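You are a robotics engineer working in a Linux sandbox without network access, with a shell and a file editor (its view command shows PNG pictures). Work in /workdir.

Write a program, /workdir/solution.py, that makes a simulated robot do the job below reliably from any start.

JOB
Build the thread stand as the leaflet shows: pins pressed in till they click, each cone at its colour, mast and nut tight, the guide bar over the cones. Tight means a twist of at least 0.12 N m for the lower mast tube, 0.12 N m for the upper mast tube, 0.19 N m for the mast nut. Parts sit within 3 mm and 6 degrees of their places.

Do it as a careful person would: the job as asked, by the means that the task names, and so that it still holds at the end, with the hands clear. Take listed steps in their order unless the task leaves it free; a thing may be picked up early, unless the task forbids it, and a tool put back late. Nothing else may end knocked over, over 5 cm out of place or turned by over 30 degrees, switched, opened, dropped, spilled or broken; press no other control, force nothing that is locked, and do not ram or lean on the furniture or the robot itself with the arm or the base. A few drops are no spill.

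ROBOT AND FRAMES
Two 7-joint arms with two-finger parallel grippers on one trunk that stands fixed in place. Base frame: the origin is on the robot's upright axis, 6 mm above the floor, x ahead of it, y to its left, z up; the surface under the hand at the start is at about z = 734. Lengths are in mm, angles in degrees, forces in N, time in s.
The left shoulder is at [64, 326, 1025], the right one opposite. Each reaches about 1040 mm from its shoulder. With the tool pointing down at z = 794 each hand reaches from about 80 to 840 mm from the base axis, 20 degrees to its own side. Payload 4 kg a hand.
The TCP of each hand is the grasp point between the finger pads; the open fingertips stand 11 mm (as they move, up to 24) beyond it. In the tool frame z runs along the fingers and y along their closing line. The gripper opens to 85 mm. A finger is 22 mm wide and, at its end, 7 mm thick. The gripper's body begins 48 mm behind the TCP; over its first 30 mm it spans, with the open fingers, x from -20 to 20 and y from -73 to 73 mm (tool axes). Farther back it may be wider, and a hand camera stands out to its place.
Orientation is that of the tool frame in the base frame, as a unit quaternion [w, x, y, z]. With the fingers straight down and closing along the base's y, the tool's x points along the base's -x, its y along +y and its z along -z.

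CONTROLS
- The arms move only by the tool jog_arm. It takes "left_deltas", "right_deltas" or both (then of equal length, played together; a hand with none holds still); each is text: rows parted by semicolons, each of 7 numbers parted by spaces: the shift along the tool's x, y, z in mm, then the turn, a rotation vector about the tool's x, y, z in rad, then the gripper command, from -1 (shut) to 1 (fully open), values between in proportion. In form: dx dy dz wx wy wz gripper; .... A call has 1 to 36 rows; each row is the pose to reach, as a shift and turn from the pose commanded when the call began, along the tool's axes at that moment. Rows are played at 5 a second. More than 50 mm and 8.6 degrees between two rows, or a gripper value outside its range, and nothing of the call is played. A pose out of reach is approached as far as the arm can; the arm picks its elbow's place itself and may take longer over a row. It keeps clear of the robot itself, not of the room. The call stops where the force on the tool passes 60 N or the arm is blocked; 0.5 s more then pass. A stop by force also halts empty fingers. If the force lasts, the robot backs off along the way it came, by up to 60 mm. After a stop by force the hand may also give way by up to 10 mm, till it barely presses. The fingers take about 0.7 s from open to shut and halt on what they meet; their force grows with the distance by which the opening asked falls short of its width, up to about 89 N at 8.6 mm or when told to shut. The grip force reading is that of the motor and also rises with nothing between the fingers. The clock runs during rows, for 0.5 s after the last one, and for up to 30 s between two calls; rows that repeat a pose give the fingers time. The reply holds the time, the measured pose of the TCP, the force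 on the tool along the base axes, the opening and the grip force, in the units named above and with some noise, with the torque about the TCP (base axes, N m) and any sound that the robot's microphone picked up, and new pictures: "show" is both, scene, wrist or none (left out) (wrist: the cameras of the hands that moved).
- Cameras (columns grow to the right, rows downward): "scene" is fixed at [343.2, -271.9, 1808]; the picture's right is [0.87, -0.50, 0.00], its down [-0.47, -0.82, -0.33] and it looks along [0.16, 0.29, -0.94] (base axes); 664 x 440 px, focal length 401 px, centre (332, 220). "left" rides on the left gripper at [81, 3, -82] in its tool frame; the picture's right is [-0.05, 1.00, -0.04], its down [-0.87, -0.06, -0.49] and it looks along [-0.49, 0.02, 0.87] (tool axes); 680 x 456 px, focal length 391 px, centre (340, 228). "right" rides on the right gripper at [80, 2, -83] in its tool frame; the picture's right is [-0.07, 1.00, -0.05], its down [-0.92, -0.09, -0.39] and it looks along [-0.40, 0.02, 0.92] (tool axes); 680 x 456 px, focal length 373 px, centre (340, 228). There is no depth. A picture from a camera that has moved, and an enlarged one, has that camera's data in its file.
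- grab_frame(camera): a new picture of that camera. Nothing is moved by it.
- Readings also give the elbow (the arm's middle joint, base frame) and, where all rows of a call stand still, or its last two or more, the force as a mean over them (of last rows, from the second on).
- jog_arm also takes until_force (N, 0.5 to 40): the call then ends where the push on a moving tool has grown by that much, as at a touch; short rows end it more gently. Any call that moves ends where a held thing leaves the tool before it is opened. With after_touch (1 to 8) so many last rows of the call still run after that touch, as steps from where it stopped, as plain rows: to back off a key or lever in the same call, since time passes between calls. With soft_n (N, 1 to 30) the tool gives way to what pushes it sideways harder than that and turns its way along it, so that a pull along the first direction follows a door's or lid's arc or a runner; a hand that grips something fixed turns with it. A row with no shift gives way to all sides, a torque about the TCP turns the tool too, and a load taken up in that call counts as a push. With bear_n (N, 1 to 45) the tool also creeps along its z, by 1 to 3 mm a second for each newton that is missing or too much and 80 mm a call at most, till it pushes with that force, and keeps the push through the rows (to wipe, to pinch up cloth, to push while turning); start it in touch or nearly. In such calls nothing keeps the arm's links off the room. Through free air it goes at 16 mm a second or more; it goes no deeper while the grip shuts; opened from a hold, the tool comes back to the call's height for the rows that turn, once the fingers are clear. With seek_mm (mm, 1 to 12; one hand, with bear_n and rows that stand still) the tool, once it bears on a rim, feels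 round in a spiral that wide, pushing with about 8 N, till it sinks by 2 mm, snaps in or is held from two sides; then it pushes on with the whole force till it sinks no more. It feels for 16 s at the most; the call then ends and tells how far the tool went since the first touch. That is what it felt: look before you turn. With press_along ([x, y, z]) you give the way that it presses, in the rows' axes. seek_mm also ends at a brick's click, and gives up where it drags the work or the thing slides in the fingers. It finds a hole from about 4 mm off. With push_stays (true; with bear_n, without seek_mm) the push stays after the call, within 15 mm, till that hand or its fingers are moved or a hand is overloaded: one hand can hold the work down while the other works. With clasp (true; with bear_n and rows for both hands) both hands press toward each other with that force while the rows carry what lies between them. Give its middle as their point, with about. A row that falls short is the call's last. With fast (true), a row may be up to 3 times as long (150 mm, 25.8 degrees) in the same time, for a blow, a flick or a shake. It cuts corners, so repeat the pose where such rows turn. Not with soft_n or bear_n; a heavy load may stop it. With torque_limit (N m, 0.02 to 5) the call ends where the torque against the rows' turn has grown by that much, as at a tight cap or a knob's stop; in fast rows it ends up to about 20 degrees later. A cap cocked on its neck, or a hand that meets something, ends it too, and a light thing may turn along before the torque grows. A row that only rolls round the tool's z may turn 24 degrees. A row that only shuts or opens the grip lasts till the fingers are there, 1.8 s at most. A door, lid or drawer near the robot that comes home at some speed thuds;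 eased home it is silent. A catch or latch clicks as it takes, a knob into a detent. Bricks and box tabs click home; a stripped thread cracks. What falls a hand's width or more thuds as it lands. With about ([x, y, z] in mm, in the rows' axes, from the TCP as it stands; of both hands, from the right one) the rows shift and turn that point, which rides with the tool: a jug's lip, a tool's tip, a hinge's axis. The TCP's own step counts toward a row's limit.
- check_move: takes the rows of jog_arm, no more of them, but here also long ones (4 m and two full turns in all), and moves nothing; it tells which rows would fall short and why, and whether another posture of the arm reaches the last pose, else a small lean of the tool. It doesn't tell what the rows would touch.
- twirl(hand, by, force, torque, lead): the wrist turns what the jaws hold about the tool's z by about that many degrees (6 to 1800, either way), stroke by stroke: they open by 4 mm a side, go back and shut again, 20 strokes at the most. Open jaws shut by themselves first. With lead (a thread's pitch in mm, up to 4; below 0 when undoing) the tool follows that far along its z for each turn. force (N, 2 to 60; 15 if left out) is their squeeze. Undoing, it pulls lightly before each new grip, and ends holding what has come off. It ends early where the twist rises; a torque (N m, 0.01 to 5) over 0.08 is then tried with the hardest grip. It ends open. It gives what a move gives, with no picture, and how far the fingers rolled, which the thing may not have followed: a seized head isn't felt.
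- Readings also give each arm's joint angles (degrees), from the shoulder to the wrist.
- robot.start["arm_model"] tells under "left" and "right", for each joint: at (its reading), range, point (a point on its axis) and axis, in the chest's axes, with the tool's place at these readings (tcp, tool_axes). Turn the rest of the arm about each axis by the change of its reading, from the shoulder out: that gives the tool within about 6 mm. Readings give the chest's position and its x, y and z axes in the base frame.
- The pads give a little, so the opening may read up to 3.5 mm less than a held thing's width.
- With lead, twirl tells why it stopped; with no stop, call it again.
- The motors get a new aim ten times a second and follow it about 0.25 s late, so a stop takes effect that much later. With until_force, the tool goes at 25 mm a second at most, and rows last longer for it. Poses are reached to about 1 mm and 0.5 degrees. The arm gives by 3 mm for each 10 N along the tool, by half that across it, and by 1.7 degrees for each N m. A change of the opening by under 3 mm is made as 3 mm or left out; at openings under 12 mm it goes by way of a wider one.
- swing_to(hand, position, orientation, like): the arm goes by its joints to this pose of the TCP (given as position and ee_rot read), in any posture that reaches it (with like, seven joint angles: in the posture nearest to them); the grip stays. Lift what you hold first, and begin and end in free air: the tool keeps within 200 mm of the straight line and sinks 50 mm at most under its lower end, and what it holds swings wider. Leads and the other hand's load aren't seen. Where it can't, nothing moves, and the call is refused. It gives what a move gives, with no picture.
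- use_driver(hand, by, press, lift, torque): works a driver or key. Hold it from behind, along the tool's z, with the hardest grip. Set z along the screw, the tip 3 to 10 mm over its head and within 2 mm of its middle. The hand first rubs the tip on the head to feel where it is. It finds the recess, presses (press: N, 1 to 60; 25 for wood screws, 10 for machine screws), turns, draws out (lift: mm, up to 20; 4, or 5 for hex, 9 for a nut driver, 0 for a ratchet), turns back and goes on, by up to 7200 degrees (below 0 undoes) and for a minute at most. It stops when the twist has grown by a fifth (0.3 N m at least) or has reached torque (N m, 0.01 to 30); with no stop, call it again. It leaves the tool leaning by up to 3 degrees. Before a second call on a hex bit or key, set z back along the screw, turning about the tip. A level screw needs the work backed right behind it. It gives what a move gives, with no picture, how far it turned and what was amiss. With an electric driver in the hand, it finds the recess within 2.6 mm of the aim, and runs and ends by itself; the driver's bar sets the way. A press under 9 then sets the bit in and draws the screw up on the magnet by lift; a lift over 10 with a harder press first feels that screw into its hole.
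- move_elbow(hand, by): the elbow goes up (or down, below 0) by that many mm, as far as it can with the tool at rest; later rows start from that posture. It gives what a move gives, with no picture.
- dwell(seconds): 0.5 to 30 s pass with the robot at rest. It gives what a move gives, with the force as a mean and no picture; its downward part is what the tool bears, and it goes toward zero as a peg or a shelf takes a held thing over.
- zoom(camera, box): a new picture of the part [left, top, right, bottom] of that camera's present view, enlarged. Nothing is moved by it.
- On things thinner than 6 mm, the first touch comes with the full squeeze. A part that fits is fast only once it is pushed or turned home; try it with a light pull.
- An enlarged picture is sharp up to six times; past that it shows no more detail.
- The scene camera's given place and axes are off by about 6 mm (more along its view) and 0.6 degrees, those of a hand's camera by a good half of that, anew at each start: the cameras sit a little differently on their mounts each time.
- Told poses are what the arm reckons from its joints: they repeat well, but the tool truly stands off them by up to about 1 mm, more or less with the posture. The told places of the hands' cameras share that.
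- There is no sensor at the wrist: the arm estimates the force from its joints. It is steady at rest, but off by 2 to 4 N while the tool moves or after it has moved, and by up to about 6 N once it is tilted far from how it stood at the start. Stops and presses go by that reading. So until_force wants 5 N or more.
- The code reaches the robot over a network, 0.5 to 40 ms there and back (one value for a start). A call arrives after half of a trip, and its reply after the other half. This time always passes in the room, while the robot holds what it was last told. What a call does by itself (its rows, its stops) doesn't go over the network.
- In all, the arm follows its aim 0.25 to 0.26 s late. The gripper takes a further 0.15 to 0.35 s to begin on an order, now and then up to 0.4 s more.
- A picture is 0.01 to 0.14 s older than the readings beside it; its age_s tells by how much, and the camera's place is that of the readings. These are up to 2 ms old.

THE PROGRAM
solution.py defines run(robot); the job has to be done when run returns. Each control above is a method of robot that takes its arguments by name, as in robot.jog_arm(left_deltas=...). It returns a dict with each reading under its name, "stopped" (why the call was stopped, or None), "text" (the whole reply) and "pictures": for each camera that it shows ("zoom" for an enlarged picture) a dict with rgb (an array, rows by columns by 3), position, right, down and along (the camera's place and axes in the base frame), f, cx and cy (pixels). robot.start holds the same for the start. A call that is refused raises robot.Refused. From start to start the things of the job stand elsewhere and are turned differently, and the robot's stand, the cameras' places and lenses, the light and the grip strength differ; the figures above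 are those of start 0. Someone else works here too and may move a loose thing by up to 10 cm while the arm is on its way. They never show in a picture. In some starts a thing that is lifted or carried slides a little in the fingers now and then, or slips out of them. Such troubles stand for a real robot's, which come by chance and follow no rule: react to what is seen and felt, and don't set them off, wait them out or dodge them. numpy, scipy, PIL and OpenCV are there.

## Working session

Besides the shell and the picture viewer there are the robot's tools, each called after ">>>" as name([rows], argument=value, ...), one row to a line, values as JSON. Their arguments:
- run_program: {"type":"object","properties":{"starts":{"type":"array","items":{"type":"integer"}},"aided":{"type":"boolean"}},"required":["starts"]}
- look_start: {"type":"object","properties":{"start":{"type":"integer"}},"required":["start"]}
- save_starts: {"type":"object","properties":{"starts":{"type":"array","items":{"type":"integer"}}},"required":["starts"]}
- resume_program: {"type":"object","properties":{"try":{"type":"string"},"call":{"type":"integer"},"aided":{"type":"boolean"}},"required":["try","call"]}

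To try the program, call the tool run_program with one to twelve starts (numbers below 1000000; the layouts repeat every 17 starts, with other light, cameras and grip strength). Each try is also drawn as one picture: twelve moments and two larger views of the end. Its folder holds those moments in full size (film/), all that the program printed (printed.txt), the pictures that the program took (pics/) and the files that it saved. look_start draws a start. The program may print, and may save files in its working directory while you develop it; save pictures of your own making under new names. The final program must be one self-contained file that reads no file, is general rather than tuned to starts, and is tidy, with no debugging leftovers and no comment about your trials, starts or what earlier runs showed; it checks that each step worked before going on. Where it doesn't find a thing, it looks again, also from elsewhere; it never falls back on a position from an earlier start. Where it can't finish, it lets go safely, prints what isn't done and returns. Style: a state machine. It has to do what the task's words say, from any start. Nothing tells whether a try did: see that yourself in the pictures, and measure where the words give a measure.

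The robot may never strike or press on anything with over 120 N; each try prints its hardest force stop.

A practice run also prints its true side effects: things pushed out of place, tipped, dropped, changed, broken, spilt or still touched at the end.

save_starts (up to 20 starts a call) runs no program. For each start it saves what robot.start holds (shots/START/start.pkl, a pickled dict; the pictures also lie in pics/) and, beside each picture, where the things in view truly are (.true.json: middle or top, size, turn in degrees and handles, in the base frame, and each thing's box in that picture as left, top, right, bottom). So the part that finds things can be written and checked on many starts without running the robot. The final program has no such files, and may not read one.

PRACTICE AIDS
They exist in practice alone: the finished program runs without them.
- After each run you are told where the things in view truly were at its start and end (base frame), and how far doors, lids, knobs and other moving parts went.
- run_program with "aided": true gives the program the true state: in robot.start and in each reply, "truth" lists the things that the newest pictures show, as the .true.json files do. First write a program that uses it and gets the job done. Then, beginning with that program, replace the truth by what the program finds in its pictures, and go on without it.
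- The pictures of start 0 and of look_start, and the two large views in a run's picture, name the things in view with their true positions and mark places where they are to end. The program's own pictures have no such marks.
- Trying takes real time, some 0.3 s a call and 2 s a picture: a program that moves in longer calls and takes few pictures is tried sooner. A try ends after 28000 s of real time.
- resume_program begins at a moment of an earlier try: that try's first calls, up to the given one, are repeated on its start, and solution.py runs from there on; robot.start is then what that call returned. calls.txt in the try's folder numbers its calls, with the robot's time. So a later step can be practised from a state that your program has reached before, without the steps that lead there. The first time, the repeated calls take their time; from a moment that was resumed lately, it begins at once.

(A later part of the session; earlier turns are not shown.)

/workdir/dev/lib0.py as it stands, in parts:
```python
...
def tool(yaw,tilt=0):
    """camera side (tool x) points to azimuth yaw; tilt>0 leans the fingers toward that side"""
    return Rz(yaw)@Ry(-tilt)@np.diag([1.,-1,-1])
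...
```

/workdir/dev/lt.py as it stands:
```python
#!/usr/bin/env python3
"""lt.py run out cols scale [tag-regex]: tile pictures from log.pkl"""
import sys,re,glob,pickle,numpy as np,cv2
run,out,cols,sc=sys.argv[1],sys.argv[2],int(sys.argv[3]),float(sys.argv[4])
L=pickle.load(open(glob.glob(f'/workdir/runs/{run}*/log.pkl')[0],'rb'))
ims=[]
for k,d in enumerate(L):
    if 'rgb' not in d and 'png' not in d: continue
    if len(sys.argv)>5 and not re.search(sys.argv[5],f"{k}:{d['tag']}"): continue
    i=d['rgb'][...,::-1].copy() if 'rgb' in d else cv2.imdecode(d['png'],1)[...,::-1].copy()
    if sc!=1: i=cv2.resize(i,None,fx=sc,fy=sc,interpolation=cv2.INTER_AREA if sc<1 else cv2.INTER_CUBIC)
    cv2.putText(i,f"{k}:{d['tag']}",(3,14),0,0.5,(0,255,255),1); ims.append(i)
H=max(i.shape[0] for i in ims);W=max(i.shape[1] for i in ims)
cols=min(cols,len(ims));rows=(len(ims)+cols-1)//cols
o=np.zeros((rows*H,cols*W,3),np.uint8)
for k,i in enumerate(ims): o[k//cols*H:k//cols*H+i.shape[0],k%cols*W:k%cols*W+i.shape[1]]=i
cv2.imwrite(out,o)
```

View /workdir/v/a.png

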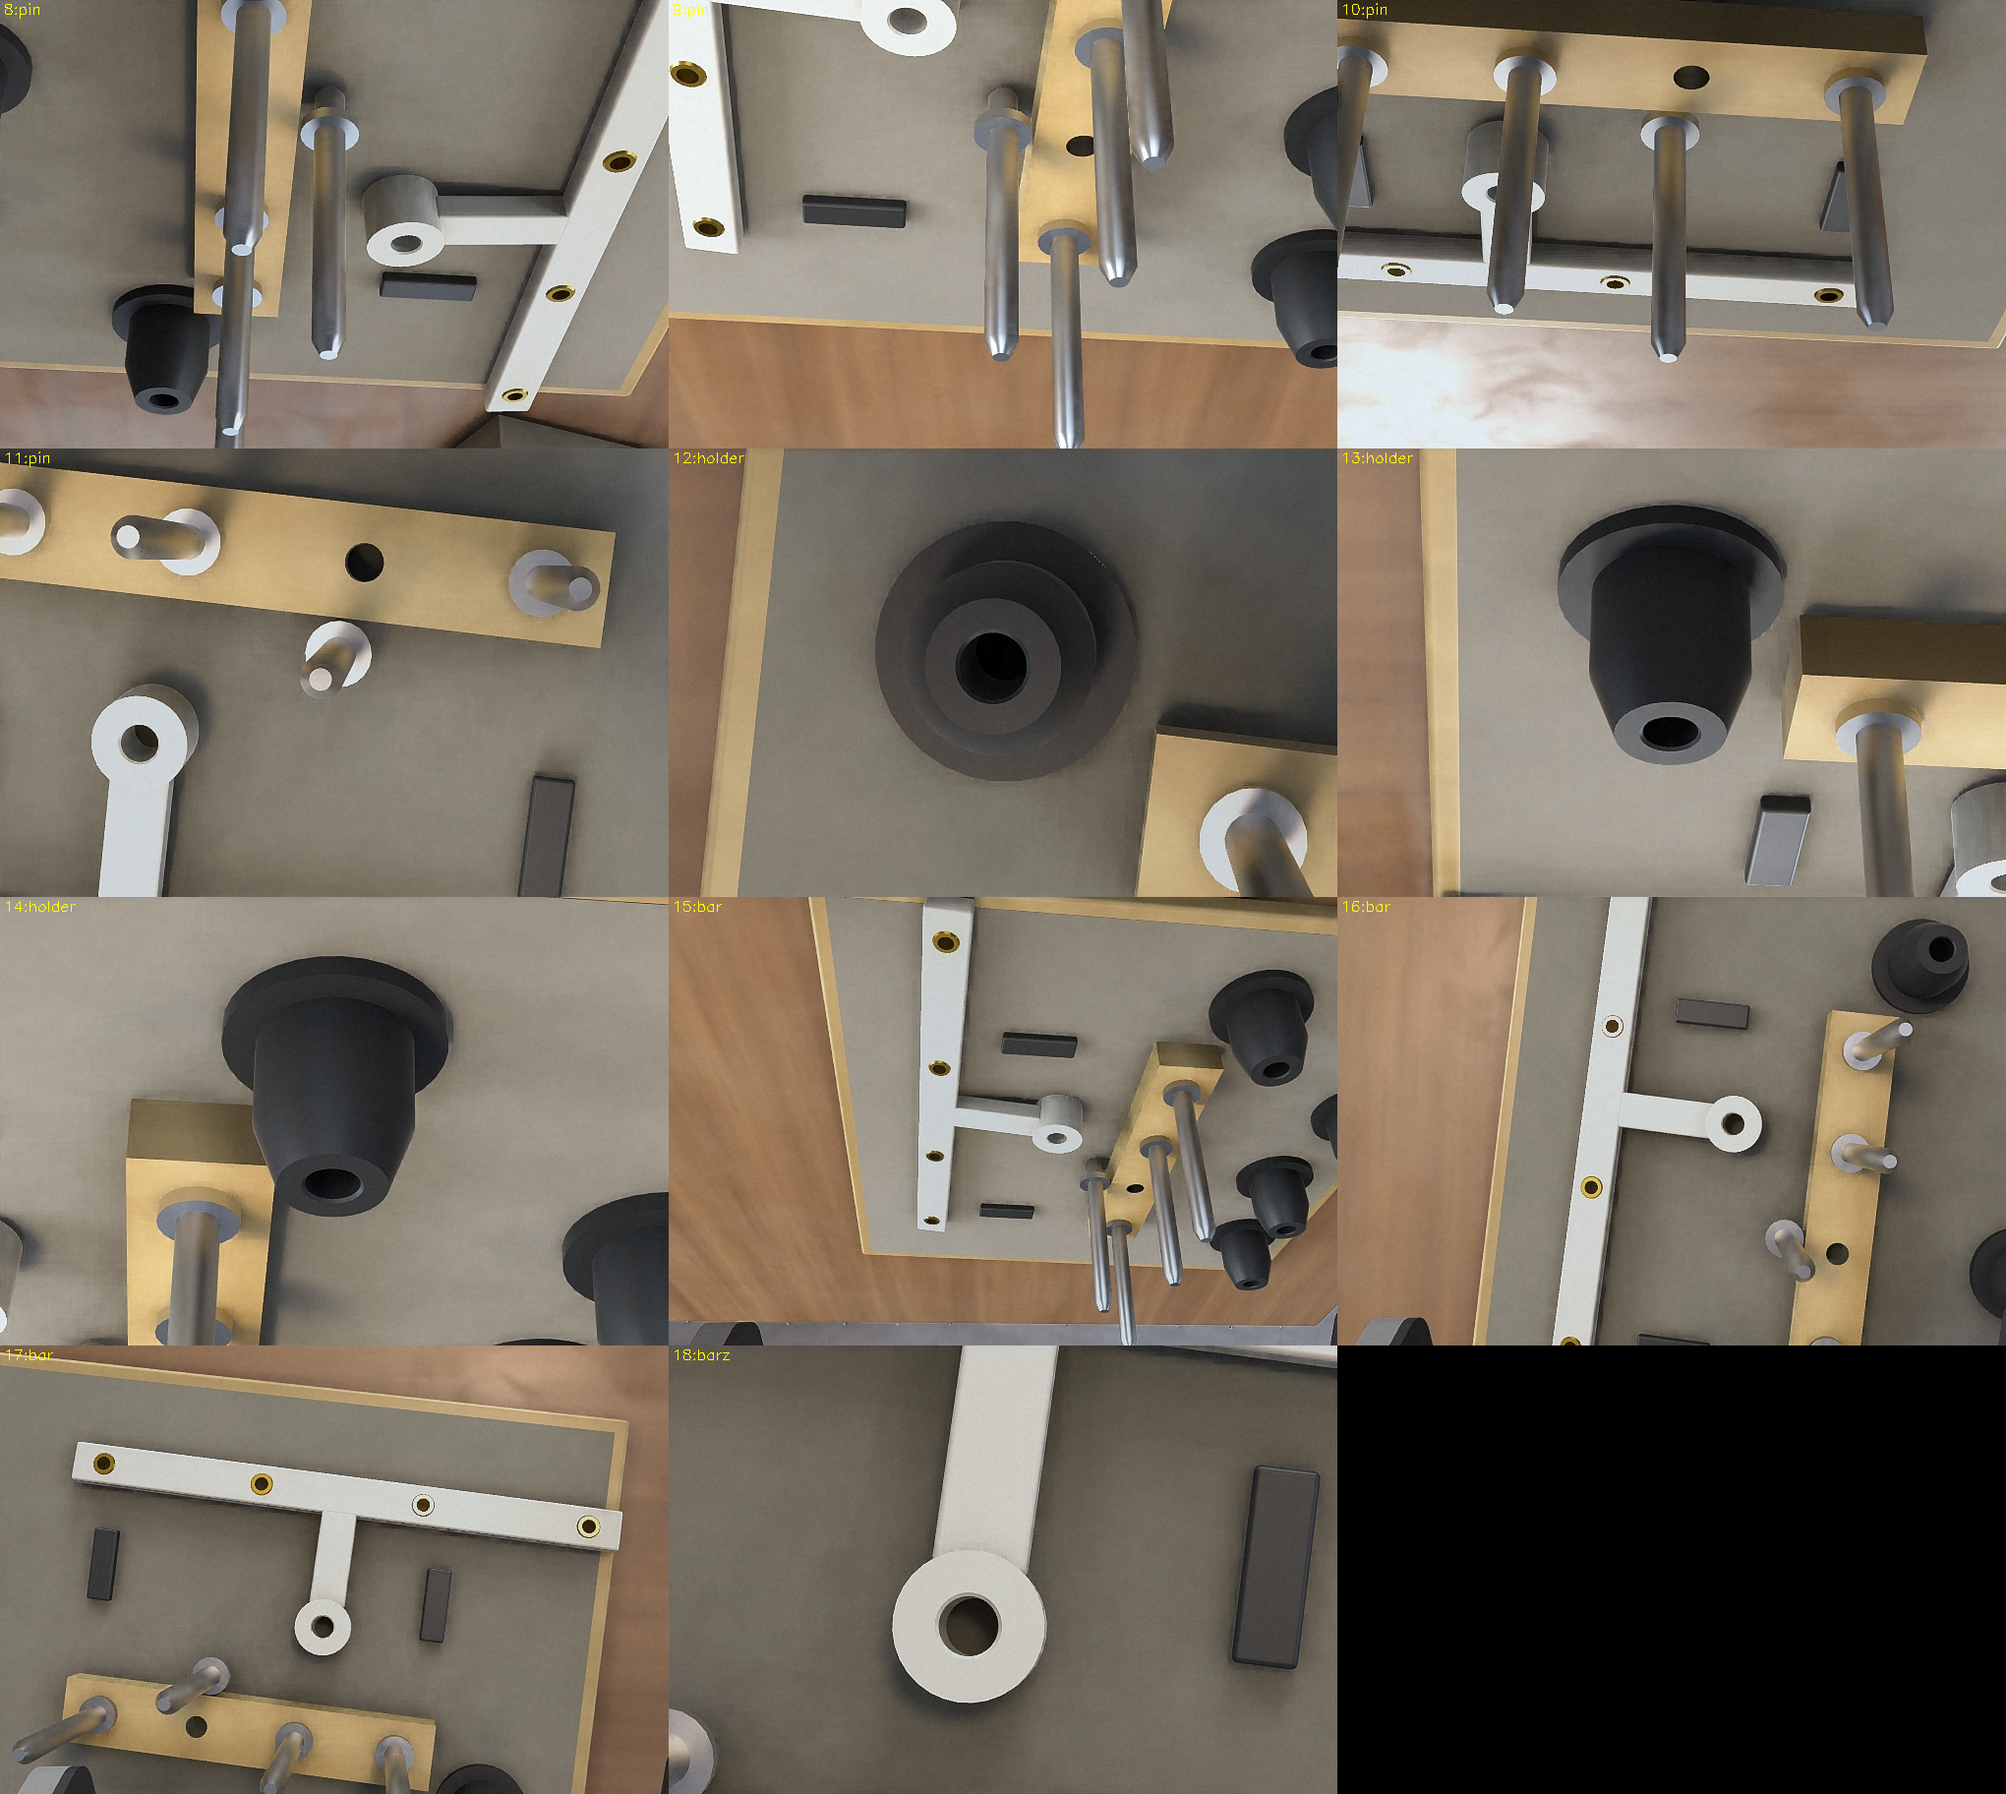

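View /workdir/v/b.png

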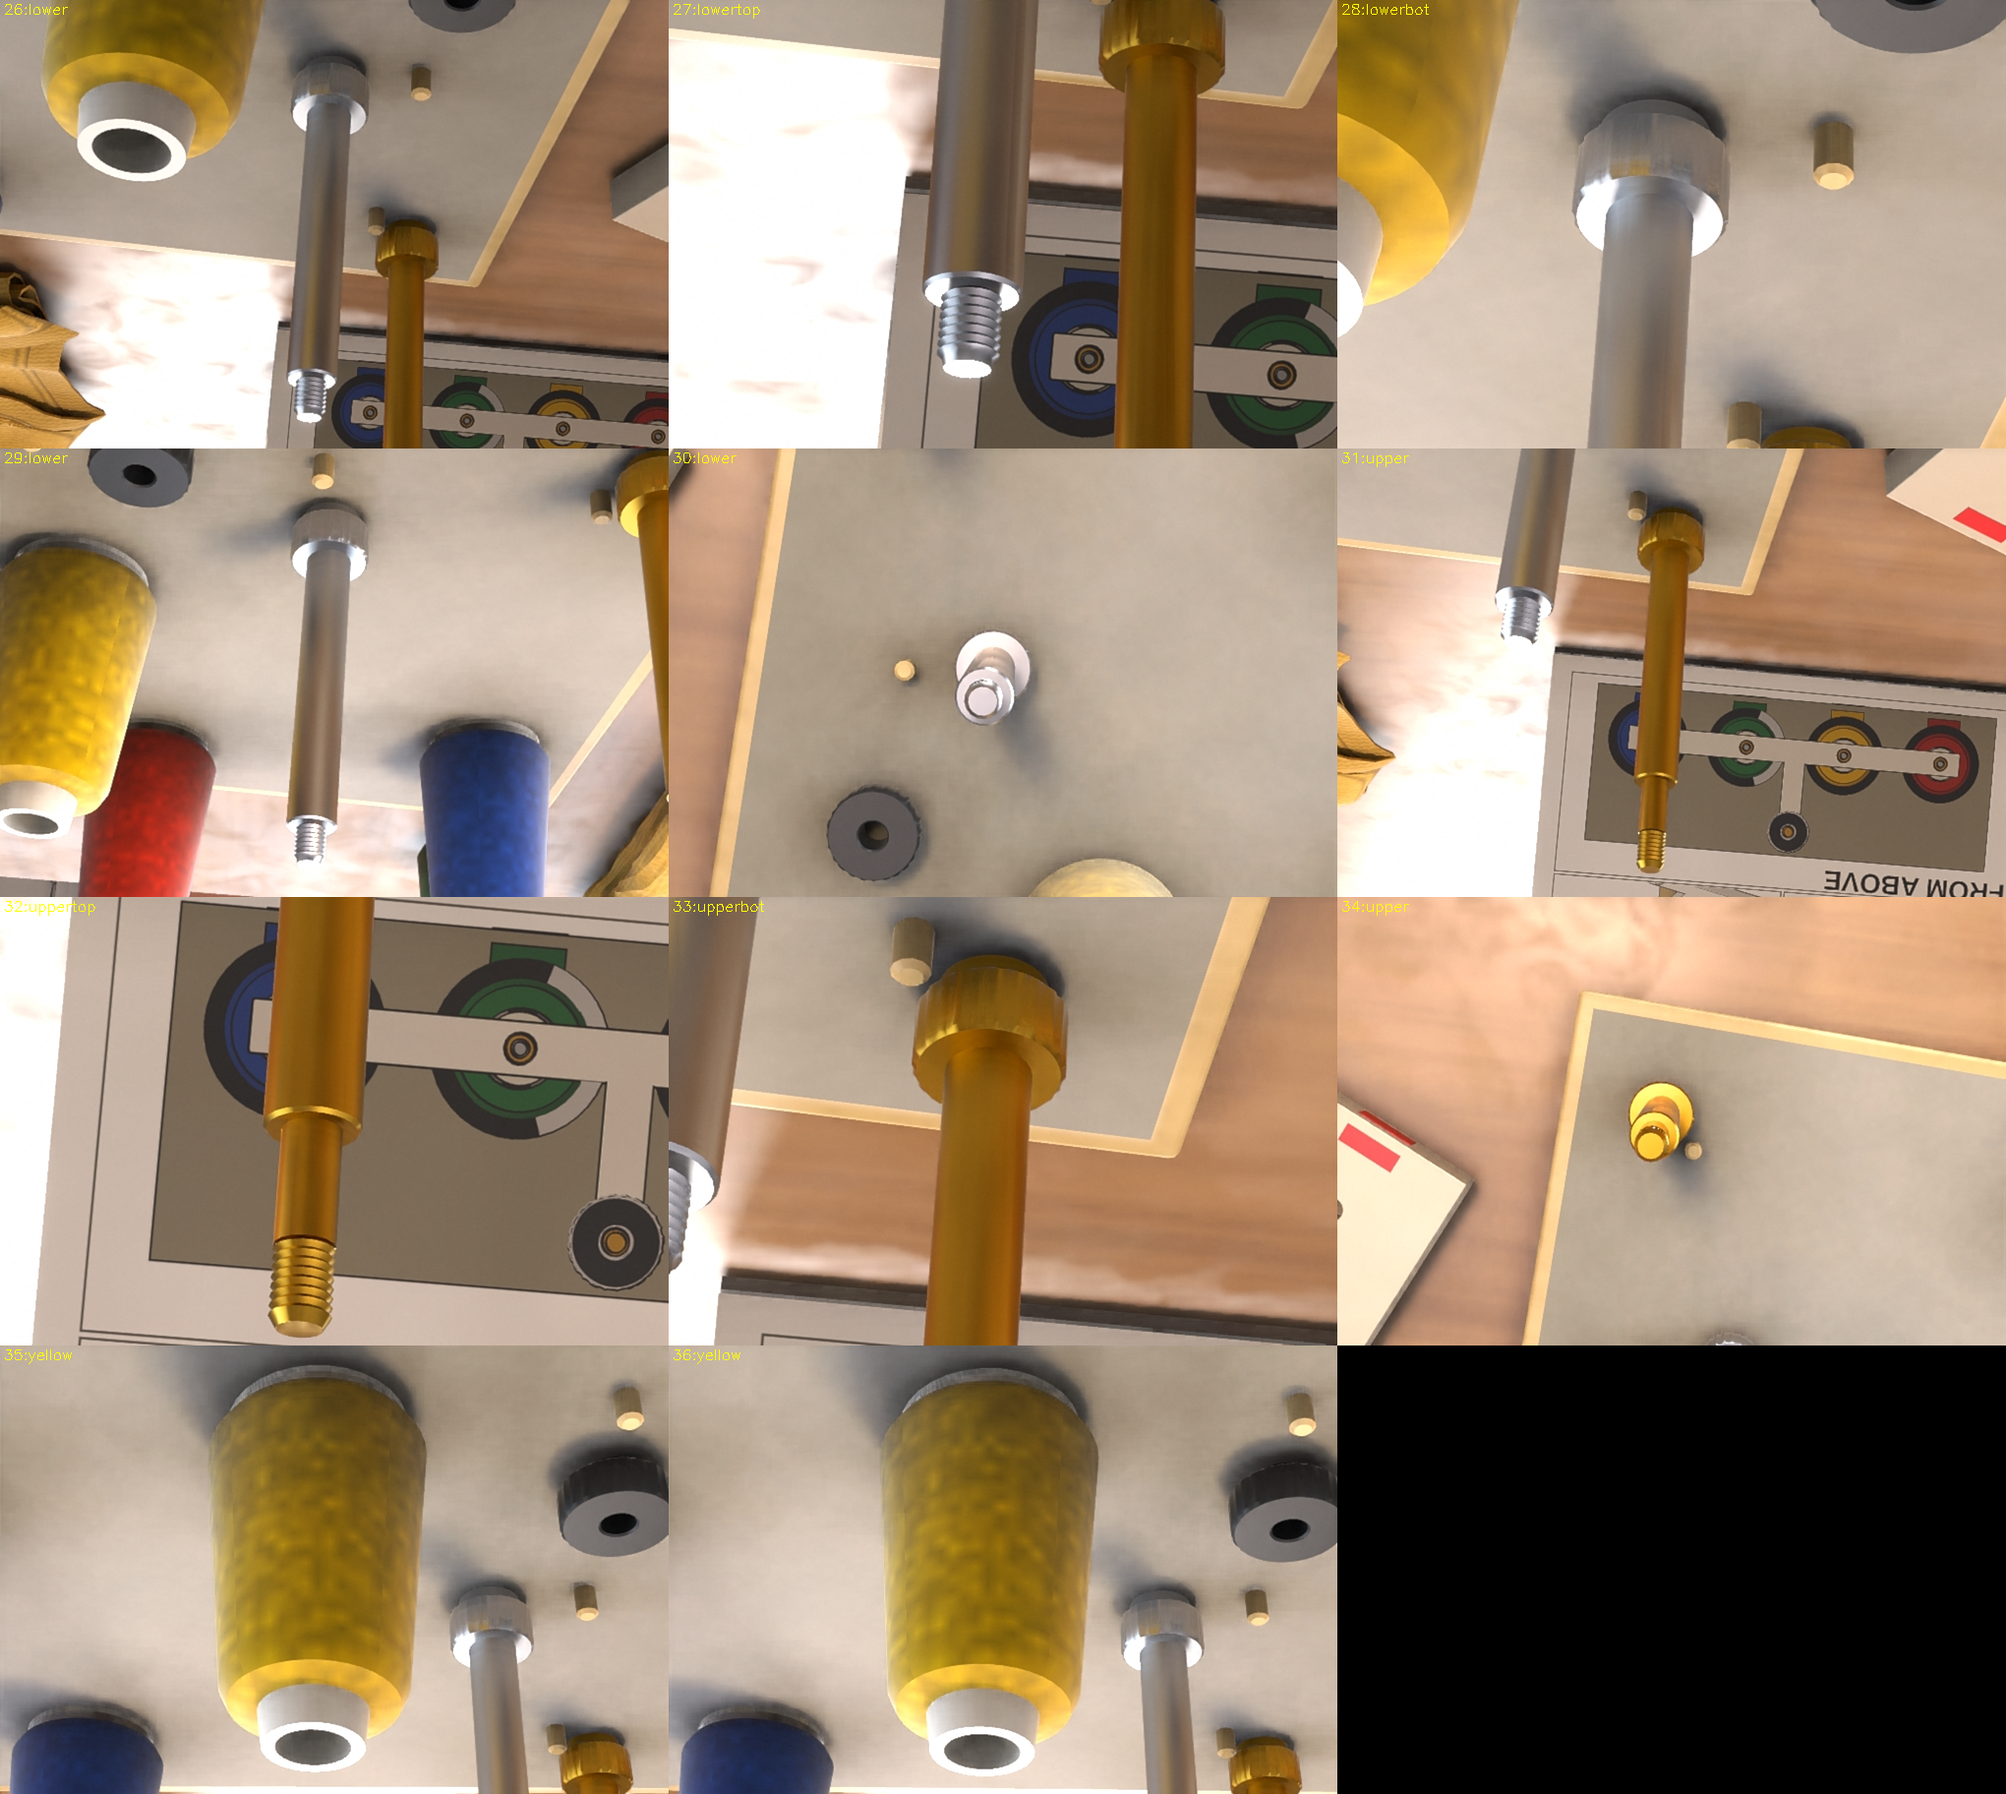

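```bash
cd /workdir
cat > dev/cal0.py <<'E'
import pickle,numpy as np,cv2,glob
from scipy.spatial.transform import Rotation as Rot
from scipy.optimize import least_squares
np.set_printoptions(precision=2,suppress=True,linewidth=200)
L=pickle.load(open(glob.glob('/workdir/runs/008*/log.pkl')[0],'rb'))
def camR(c): return np.stack([c['right'],c['down'],c['along']],1)
def proj(c,P,e=np.zeros(6)):
    R=c['R']@Rot.from_rotvec(np.radians(e[3:])).as_matrix()@c['R'].T@camR(c); p=c['position']+c['R']@e[:3]
    d=(P-p)@R
    return np.stack([c['cx']+c['f']*d[...,0]/d[...,2],c['cy']+c['f']*d[...,1]/d[...,2]],-1)
a=np.radians(60); s=268/260
H=np.array([[603+s*(x*np.cos(a)+20*np.sin(a)),19+s*(x*np.sin(a)-20*np.cos(a)),757] for x in(-90,-30,30,90)])
out={}
for side in('left','right'):
    obs=[]
    for c in L:
        if c['tag']!='cal' or c['side']!=side: continue
        g=c['rgb'].max(2).astype(np.float32)
        for k,uv in enumerate(proj(c,H)):
            u,v=uv.round().astype(int)
            if not(18<u<662 and 18<v<438): continue
            w=g[v-18:v+19,u-18:u+19]; bg=np.median(w); lo=w.min()
            n,lab,st,ce=cv2.connectedComponentsWithStats((w<(bg+lo)/2).astype(np.uint8))
            ok=[i for i in range(1,n) if 25<st[i,4]<150]
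            if not ok: continue
            i=min(ok,key=lambda i:np.linalg.norm(ce[i]-18))
            W=cv2.resize(w,None,fx=8,fy=8,interpolation=cv2.INTER_CUBIC)
            m=(W<bg*0.7)&(cv2.resize(cv2.dilate((lab==i).astype(np.uint8),np.ones((5,5))),None,fx=8,fy=8,interpolation=0)>0)
            yy,xx=np.nonzero(m)
            obs.append((c,k,np.array([u-18+(xx.mean()+.5)/8,v-18+(yy.mean()+.5)/8])))
    def res(x):
        P=x[6:].reshape(4,3)
        return np.concatenate([proj(c,P[k],x[:6])-uv for c,k,uv in obs]+[x[:3]/3*.3,x[3:6]/.35*.3])
    r=least_squares(res,np.r_[np.zeros(6),H.ravel()],loss='soft_l1')
    P=r.x[6:].reshape(4,3)
    print(side,len(obs),'e',r.x[:6],'sd',np.sqrt(np.diag(np.linalg.inv(r.jac.T@r.jac)))[:6]*.3,'rms',np.sqrt(np.mean(r.fun[:-6]**2)));print(P,np.linalg.norm(np.diff(P,axis=0),axis=1))
    print(r.fun[:-6].reshape(-1,2).T)
    out[side]=r.x[:6]
    print([ (c['R'].T@(c['position']-c['p'])).round(2) for c in L if c['side']==side][:5])
pickle.dump(out,open('/workdir/dev/cal008.pkl','wb'))
E
python3 dev/cal0.py
```

```text
left 31 e [-2.28 -1.03  2.01 -0.2  -0.23 -0.19] sd [0.9  0.51 1.91 0.12 0.09 0.27] rms 0.15883226840101278
[[570.02 -75.6  757.64]
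 [602.24 -18.42 757.53]
 [634.46  38.75 757.42]
 [666.63  95.89 757.39]] [65.63 65.63 65.57]
[[ 0.12  0.18  0.16  0.08 -0.22 -0.19 -0.09 -0.21 -0.23 -0.23 -0.24 -0.29 -0.05  0.02  0.05  0.05 -0.    0.14  0.23  0.27  0.3   0.28  0.18  0.13 -0.14  0.   -0.01 -0.25 -0.06 -0.    0.02]
 [-0.2  -0.2  -0.18 -0.2   0.03  0.14  0.17  0.27  0.13  0.19  0.15  0.17  0.14  0.06  0.02  0.02  0.14  0.13  0.18  0.07 -0.17 -0.04 -0.08 -0.16 -0.06 -0.1  -0.08 -0.22 -0.1  -0.11 -0.14]]
[array([ 81.3 ,   2.34, -78.4 ]), array([ 81.65,   2.13, -78.31]), array([ 81.5 ,   2.38, -78.11]), array([ 81.35,   2.2 , -78.36]), array([ 81.65,   1.92, -78.  ])]
right 28 e [ 2.43  2.53 -3.69 -0.24  0.17 -0.  ] sd [0.88 0.46 1.82 0.11 0.08 0.24] rms 0.24905616362900718
[[570.28 -73.46 757.59]
 [602.12 -17.59 757.69]
 [634.54  38.56 756.9 ]
 [665.74  94.08 757.65]] [64.3  64.85 63.69]
[[ 0.07  0.1   0.5   0.22  0.08  0.    0.25 -0.1   0.19  0.03 -1.05  0.15  0.02 -0.05 -0.09 -0.06 -0.01  0.14 -0.03  0.23  0.2   0.05 -0.61 -0.09 -0.17 -0.1  -0.39  0.11]
 [-0.16 -0.07  0.19  0.01  0.09  0.15 -0.02  0.08 -0.01 -0.2   0.42 -0.08  0.21  0.24  0.4   0.17 -0.17 -0.16 -0.31  0.06 -0.34 -0.28 -0.2   0.06  0.32  0.05 -0.2  -0.22]]
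[array([ 82.44,  -5.3 , -77.61]), array([ 82.37,  -5.04, -77.7 ]), array([ 82.28,  -5.34, -78.  ]), array([ 82.48,  -4.83, -77.54]), array([ 82.55,  -5.06, -78.  ])]
```

```bash
cd /workdir && mkdir -p src && cat > src/10_geometry.py <<'E'
import cv2
import numpy as np
from scipy import ndimage
from scipy.spatial.transform import Rotation

UP = np.array([0.0, 0.0, 1.0])


# ---------------------------------------------------------------- geometry

def norm(v):
    return np.linalg.norm(v, axis=-1)


def unit(v):
    v = np.asarray(v, float)
    return v / np.maximum(norm(v), 1e-9)[..., None]


def dot(a, b):
    return np.einsum("...i,...i->...", a, b)


def turn(vector):
    """Rotation matrix of a rotation vector in degrees."""
    return Rotation.from_rotvec(np.array(vector, float), degrees=True).as_matrix()


def heading(angle):
    """Level unit vector at an azimuth in degrees."""
    a = np.radians(angle)
    return np.stack([np.cos(a), np.sin(a), np.zeros_like(a)], -1)


def azimuth(v):
    return np.degrees(np.arctan2(v[..., 1], v[..., 0]))


def angle_between(a, b):
    return np.degrees(np.arctan2(norm(np.cross(a, b)), dot(a, b)))


def wrap(angle):
    return (angle + 180.0) % 360.0 - 180.0


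def swing(a, b):
    """The shortest rotation that takes direction a to direction b."""
    axis = np.cross(a, b) + 1e-8 * np.cross(a, [0.6, 0.8, 0.0])
    return turn(unit(axis) * angle_between(a, b)[..., None])


class Pose:
    """A frame: its origin p and its axes, the columns of R."""

    def __init__(self, p=(0, 0, 0), R=None):
        self.p = np.array(p, float)
        self.R = np.eye(3) if R is None else np.array(R, float)

    @property
    def axis(self):
        return self.R[:, 2]

    @property
    def tilt(self):
        return angle_between(self.axis, UP)

    def __mul__(self, other):
        return Pose(self.p + self.R @ other.p, self.R @ other.R)

    def inverse(self):
        return Pose(-self.R.T @ self.p, self.R.T)

    def at(self, local):
        return np.asarray(local, float) @ self.R.T + self.p

    def local(self, points):
        return (np.asarray(points, float) - self.p) @ self.R

    def shifted(self, by):
        return Pose(self.p + by, self.R)

    def turned(self, R, about):
        return Pose(about + R @ (self.p - about), R @ self.R)

    def nudged(self, step):
        """Shifted and turned along its own axes, by mm and degrees."""
        return self * Pose(step[:3], turn(step[3:6]))


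E
cat > dev/vis0.py <<'E'
exec(open('/workdir/src/10_geometry.py').read())
import pickle,glob
np.set_printoptions(precision=2,suppress=True,linewidth=200)
class View:
    def __init__(s,d):
        s.d=d; s.rgb=d['rgb']; s.f=d['f']; s.c=np.array([d['cx'],d['cy']])-0.5
        s.told=Pose(d['position'],Rotation.from_matrix(np.stack([d['right'],d['down'],d['along']],1)).as_matrix())
        s.img=np.log(cv2.GaussianBlur(s.rgb.astype(np.float32),(0,0),0.8)+25)
        s.cam=s.told
    def project(s,P,cam=None):
        d=(cam or s.cam).local(P); return s.c+s.f*d[...,:2]/d[...,2:]
    def edges(s,uv,n,reach):
        k=int(np.clip(np.ceil(reach*2)+2,4,40)); step=max(1,(reach*2+2)/k)
        d=np.arange(-k,k+1)*step; t=n[:,::-1]*[1,-1]
        prof=0
        for o in(-2,-1,0,1,2):
            m=(uv[:,None]+d[:,None]*n[:,None]+o*t[:,None]).astype(np.float32)
            prof=prof+cv2.remap(s.img,m[...,0],m[...,1],cv2.INTER_LINEAR,borderMode=cv2.BORDER_REPLICATE)/5
        lin=np.exp(prof)
        g=norm(prof[:,2:]-prof[:,:-2]); gl=norm(lin[:,2:]-lin[:,:-2]); d=d[2:-2]
        a,b,c=gl[:,:-2],gl[:,1:-1],gl[:,2:]
        pk=(b>=a)&(b>c); off=d+step*0.5*(a-c)/np.minimum(a-2*b+c,-1e-6)*pk
        g=g[:,1:-1]; w=pk*(g>0.035)*g/(g+0.15)
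        i=np.argmax(w*np.exp(-0.5*(off/reach)**2),1); r=np.arange(len(uv))
        return off[r,i],w[r,i]
def fit(model,x,sd,views,reaches,dbg=None,px=False):
    """model(x,view,keep=None)->(points,tangents,cam,keep)"""
    x=np.array(x,float); x0=x.copy(); sd=np.array(sd,float); free=np.nonzero(sd>0)[0]
    for reach in reaches:
        J,r,w,S=[],[],[],[]
        for v in views:
            P,T,cam,keep=model(x,v,None); uv=v.project(P,cam); n=unit(v.project(P+0.1*T,cam)-uv)[:,::-1]*[1,-1]
            rp=reach if px else max(1.0,reach*v.f/np.median(cam.local(P)[:,2]))
            off,wt=v.edges(uv,n,rp); wt=wt*((uv>3)&(uv<np.array(v.rgb.shape[1::-1])-3)).all(1)
            j=np.zeros((len(P),len(free)))
            for a,k in enumerate(free):
                y=x.copy(); y[k]+=1e-3*sd[k]; P2,_,c2,_=model(y,v,keep); j[:,a]=dot(v.project(P2,c2)-uv,n)/1e-3
            J.append(j);r.append(off);w.append(wt);S.append(np.full(len(P),rp)); v.dbg=(uv,n,off,wt)
        J,r,w,S=map(np.concatenate,(J,r,w,S)); z=(x-x0)[free]/sd[free]; dz=np.zeros(len(free))
        for it in range(8):
            e=r-J@dz; W=w/(1+(e/(0.5*S))**2)**2/(0.7*S)**2
            dz=np.linalg.solve(J.T@(W[:,None]*J)+np.eye(len(free)),J.T@(W*r)-z)
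        x[free]+=dz*sd[free]
    e=r-J@dz
    return x,np.mean((w>0)&(abs(e)<S)),np.sqrt(np.mean(e[(w>0)&(abs(e)<S)]**2))
def draw(v,sc=1):
    im=cv2.resize(v.rgb[...,::-1],None,fx=sc,fy=sc,interpolation=cv2.INTER_CUBIC)
    for p,o,w in zip(v.dbg[0],v.dbg[2],v.dbg[3]):
        cv2.circle(im,tuple(np.round(((p+.5)*sc-.5)*16).astype(int)),16,(0,255,0) if w>0 and abs(o)<1.5 else (0,0,255),-1,cv2.LINE_AA,4)
    return im
def fingers(w,g):
    zt,xf,t,dc=g
    P,T=[],[]
    for s in(1,-1):
        y=s*w/2
        for x in np.linspace(-6,6,7): P.append([x,y,zt]);T.append([1,0,0])
        for z in np.linspace(-32,-6,12): P.append([-xf,y,zt+z]);T.append([0,0,1])
        for z in np.linspace(-12,-5,4): P.append([11,y+s*t,zt+z]);T.append([0,0,1])
        for q in np.linspace(2,6,5): P.append([11-dc,y+s*q,zt-dc]);T.append([0,1,0])
    return np.array(P,float),np.array(T,float)
E
cat > dev/fing.py <<'E'
exec(open('/workdir/dev/vis0.py').read())
E=[];ims=[]
g=[11,11,7.5,1.0]
for s in range(57):
    d=pickle.load(open(f'/workdir/shots/{s}/start.pkl','rb'))
    for side in('left','right'):
        v=View(d['pictures'][side]); q=d[side+'_ee_rot']; tool=Pose(d[side+'_position'],Rotation.from_quat([*q[1:],q[0]]).as_matrix())
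        P,T=fingers(85,g); P=tool.at(P);T=T@tool.R.T
        best=None
        for x0 in [(a,b,c) for a in(-3,0,3) for b in(-3,3) for c in(-5,5)]:
            x,sc,rms=fit(lambda x,v,k:(P,T,v.told.nudged(x),None),[*x0,0,0,0],[5,5,8,.3,.3,.3],[v],[8,4,2,1],px=True)
            if best is None or sc>best[1]: best=(x,sc,rms,draw(v,2)[560:,200:1160])
        x,sc,rms,im=best
        if s<4: ims.append(im)
        E.append([*x,sc,rms,v.f,*tool.local(v.told.p),*(tool.R.T@v.told.axis)])
E=np.array(E); print(E[:16]); ok=E[:,6]>.75; print(ok.mean()); print(E[ok].mean(0)); print(E[ok].std(0)); print(E[ok].min(0)); print(E[ok].max(0))
cv2.imwrite('/workdir/v/a.png',np.vstack([np.hstack(ims[i:i+2]) for i in(0,2)]))
E
time python3 dev/fing.py
```

```text
[[  0.24  -0.97  -6.21  -0.04  -0.04   0.07   0.62   0.23 390.8   79.6    3.   -80.7   -0.49   0.02   0.87]
 [ -1.92   4.41  -5.12  -0.03  -0.01  -0.1    0.68   0.15 373.3   79.2    2.2  -82.7   -0.39   0.02   0.92]
 [ -2.13  -1.15  -7.18  -0.04  -0.03  -0.05   0.64   0.34 394.6   83.61   3.03 -81.9   -0.44  -0.02   0.9 ]
 [  0.27  -0.03  -2.96  -0.01  -0.03   0.01   0.71   0.48 325.1   80.83   2.27 -85.76  -0.42   0.02   0.91]
 [ -0.97  -3.37  -8.02   0.02  -0.05  -0.01   0.66   0.11 354.8   81.7    5.9  -83.3   -0.41   0.04   0.91]
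 [  2.4    0.04  -5.49  -0.05  -0.04  -0.08   0.64   0.26 321.4   83.59  -3.17 -80.9   -0.47   0.06   0.88]
 [  0.71  -0.63  -5.92   0.05   0.05  -0.04   0.68   0.08 320.4   83.19  -3.5  -81.81  -0.38   0.04   0.93]
 [  1.81  -4.82   3.73   0.01  -0.02   0.02   0.66   0.46 374.8   76.     0.8  -81.4   -0.46  -0.05   0.89]
 [ -0.68  -1.34  -1.91  -0.05  -0.09  -0.12   0.75   0.32 342.3   83.7    0.8  -84.7   -0.49   0.04   0.87]
 [  1.45   3.01 -10.26  -0.04   0.08  -0.12   0.82   0.22 397.3   79.7   -1.94 -78.9   -0.49  -0.04   0.87]
 [ -3.68   2.31  -2.03   0.01   0.04   0.14   0.64   0.16 399.3   84.4    0.2  -84.2   -0.4    0.02   0.92]
 [  1.08  -6.05  -9.52   0.03   0.04  -0.02   0.68   0.34 324.9   80.97   3.97 -79.83  -0.44   0.02   0.9 ]
 [  2.06   2.48  -5.53  -0.01   0.04  -0.12   0.66   0.2  353.9   80.95   4.48 -77.87  -0.44  -0.07   0.9 ]
 [  0.89  -2.79   0.39  -0.02  -0.03  -0.06   0.66   0.16 331.8   76.53  -5.45 -79.95  -0.45   0.05   0.89]
 [ -0.64   1.01  -7.56   0.02  -0.01   0.02   0.64   0.12 379.1   75.07  -4.39 -81.31  -0.4   -0.     0.92]
 [  4.22  -2.99  -7.85  -0.01  -0.06  -0.08   0.55   0.3  381.8   82.5    0.1  -85.9   -0.36  -0.     0.93]]
0.08771929824561403
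[  0.07  -0.94  -4.32   0.    -0.01   0.01   0.81   0.32 350.09  79.5   -0.5  -81.99  -0.46   0.01   0.89]
[ 2.4   2.62  4.98  0.03  0.08  0.16  0.03  0.09 26.83  3.16  3.85  2.03  0.02  0.04  0.01]
[ -4.49  -4.47 -11.08  -0.04  -0.16  -0.33   0.77   0.18 321.7   74.54  -6.52 -85.19  -0.49  -0.05   0.87]
[  2.73   3.01   4.3    0.06   0.11   0.29   0.86   0.47 397.3   85.69   5.7  -78.9   -0.43   0.07   0.9 ]
real	0m7.324s
user	0m6.318s
sys	0m0.572s
```

View /workdir/v/a.png

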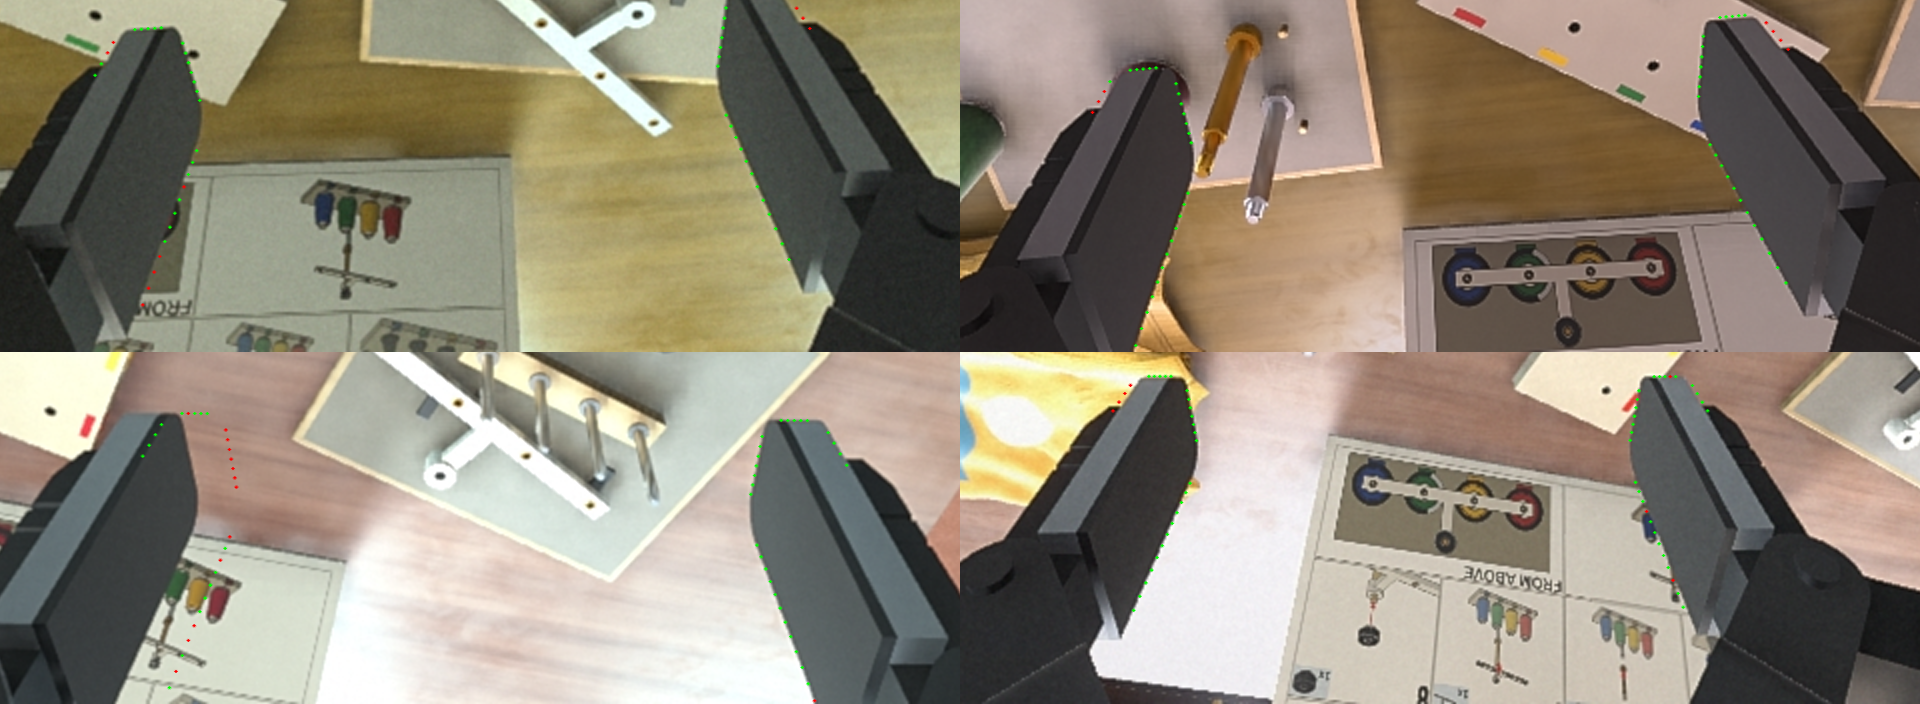

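```bash
cd /workdir && cat > dev/ba.py <<'E'
exec(open('/workdir/dev/vis0.py').read())
from scipy.optimize import least_squares
import itertools,time
L=pickle.load(open(glob.glob('/workdir/runs/008*/log.pkl')[0],'rb'))
def rays(v,uv,x):
    c=v.told.nudged(x); a=(uv-v.c-x[7:9])/(v.f*(1+x[6]/100)); a=a*(1+x[9]/100*dot(a,a))[:,None]
    return c.p,unit(np.c_[a,np.ones(len(a))]@c.R.T)
def gap(a,b,ua,ub,x):
    p,r=rays(a,ua,x); q,s=rays(b,ub,x); n=np.cross(r,s); nn=norm(n)
    ta=dot(np.cross(q-p,s),n)/nn**2; tb=dot(np.cross(q-p,r),n)/nn**2
    return dot(q-p,n)/nn/np.hypot(ta,tb)*a.f, p+r*ta[:,None]
for side in('left','right'):
    V=[View(d) for d in L if d['tag']=='cal' and d['side']==side]
    sift=cv2.SIFT_create(contrastThreshold=0.02,enable_precise_upscale=True)
    for v in V:
        k,v.de=sift.detectAndCompute(cv2.cvtColor(v.rgb,cv2.COLOR_RGB2GRAY),None); v.kp=np.array([p.pt for p in k])
    M=[]
    for a,b in itertools.combinations(V,2):
        m=[(i.queryIdx,i.trainIdx) for i,j in cv2.BFMatcher().knnMatch(a.de,b.de,2) if i.distance<.75*j.distance]
        m=np.array(m); ua,ub=a.kp[m[:,0]],b.kp[m[:,1]]; g,P=gap(a,b,ua,ub,np.zeros(10)); ok=(abs(g)<12)&(P[:,2]>700)&(P[:,2]<1000)
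        if ok.sum()>3: M.append((a,b,ua[ok],ub[ok]))
    print(side,V[0].f,[len(m[2]) for m in M])
    for sd in ([3,3,3,.35,.35,.35,1e-3,1e-3,1e-3,1e-3],[3,3,3,.35,.35,.35,2,1e-3,1e-3,1e-3],[3,3,3,.35,.35,.35,2,5,5,5]):
        x=np.zeros(10)
        for fs in(3,1,.4):
            r=least_squares(lambda x:np.concatenate([gap(*m,x)[0] for m in M]+[x/sd*.15]),x,loss='cauchy',f_scale=fs,x_scale=sd); x=r.x
        print(x,'cost %.1f'%r.cost,'med',np.median(abs(r.fun)).round(3),'\n   sd',np.sqrt(np.diag(np.linalg.inv(r.jac.T@r.jac+np.diag(.02/np.square(sd)))))*.4)
E
time python3 dev/ba.py
```

```text
left 341.1 [75, 52, 57, 42, 110, 49, 19, 52, 41, 28, 78, 38, 48, 120, 51, 90, 55, 24, 61, 100, 61, 29, 85, 39, 26, 54, 34, 66]
[-0.61  1.33  2.62 -0.24  0.22 -0.18 -0.   -0.    0.   -0.  ] cost 104.3 med 0.195 
   sd [0.14 0.09 0.54 0.02 0.02 0.06 0.   0.   0.   0.  ]
[-0.6   1.38  2.5  -0.23  0.22 -0.18 -0.09 -0.    0.   -0.  ] cost 104.3 med 0.194 
   sd [0.14 0.12 0.57 0.02 0.02 0.06 0.13 0.   0.   0.  ]
[-0.8   1.57 -0.03 -0.23  0.18 -0.14  0.12 -0.55  0.24 -1.  ] cost 102.6 med 0.182 
   sd [0.15 0.14 1.32 0.03 0.03 0.06 0.16 0.13 0.28 0.39]
right 384.8 [135, 69, 60, 168, 73, 45, 45, 50, 148, 68, 67, 26, 64, 122, 45, 145, 57, 49, 95, 98, 130]
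[  2.47  -0.81 -10.03   0.12   0.24  -0.24  -0.    -0.     0.    -0.  ] cost 115.6 med 0.188 
   sd [0.12 0.1  0.49 0.02 0.02 0.06 0.   0.   0.   0.  ]
[  2.45  -0.74 -10.25   0.13   0.25  -0.25  -0.16  -0.     0.    -0.  ] cost 115.6 med 0.189 
   sd [0.13 0.12 0.53 0.02 0.02 0.06 0.16 0.   0.   0.  ]
[  2.39  -0.72 -12.58   0.09   0.13  -0.16   0.    -0.99   0.33  -0.58] cost 110.3 med 0.161 
   sd [0.12 0.13 1.22 0.03 0.02 0.06 0.2  0.12 0.26 0.47]
real	0m7.386s
user	0m12.171s
sys	0m0.424s
```

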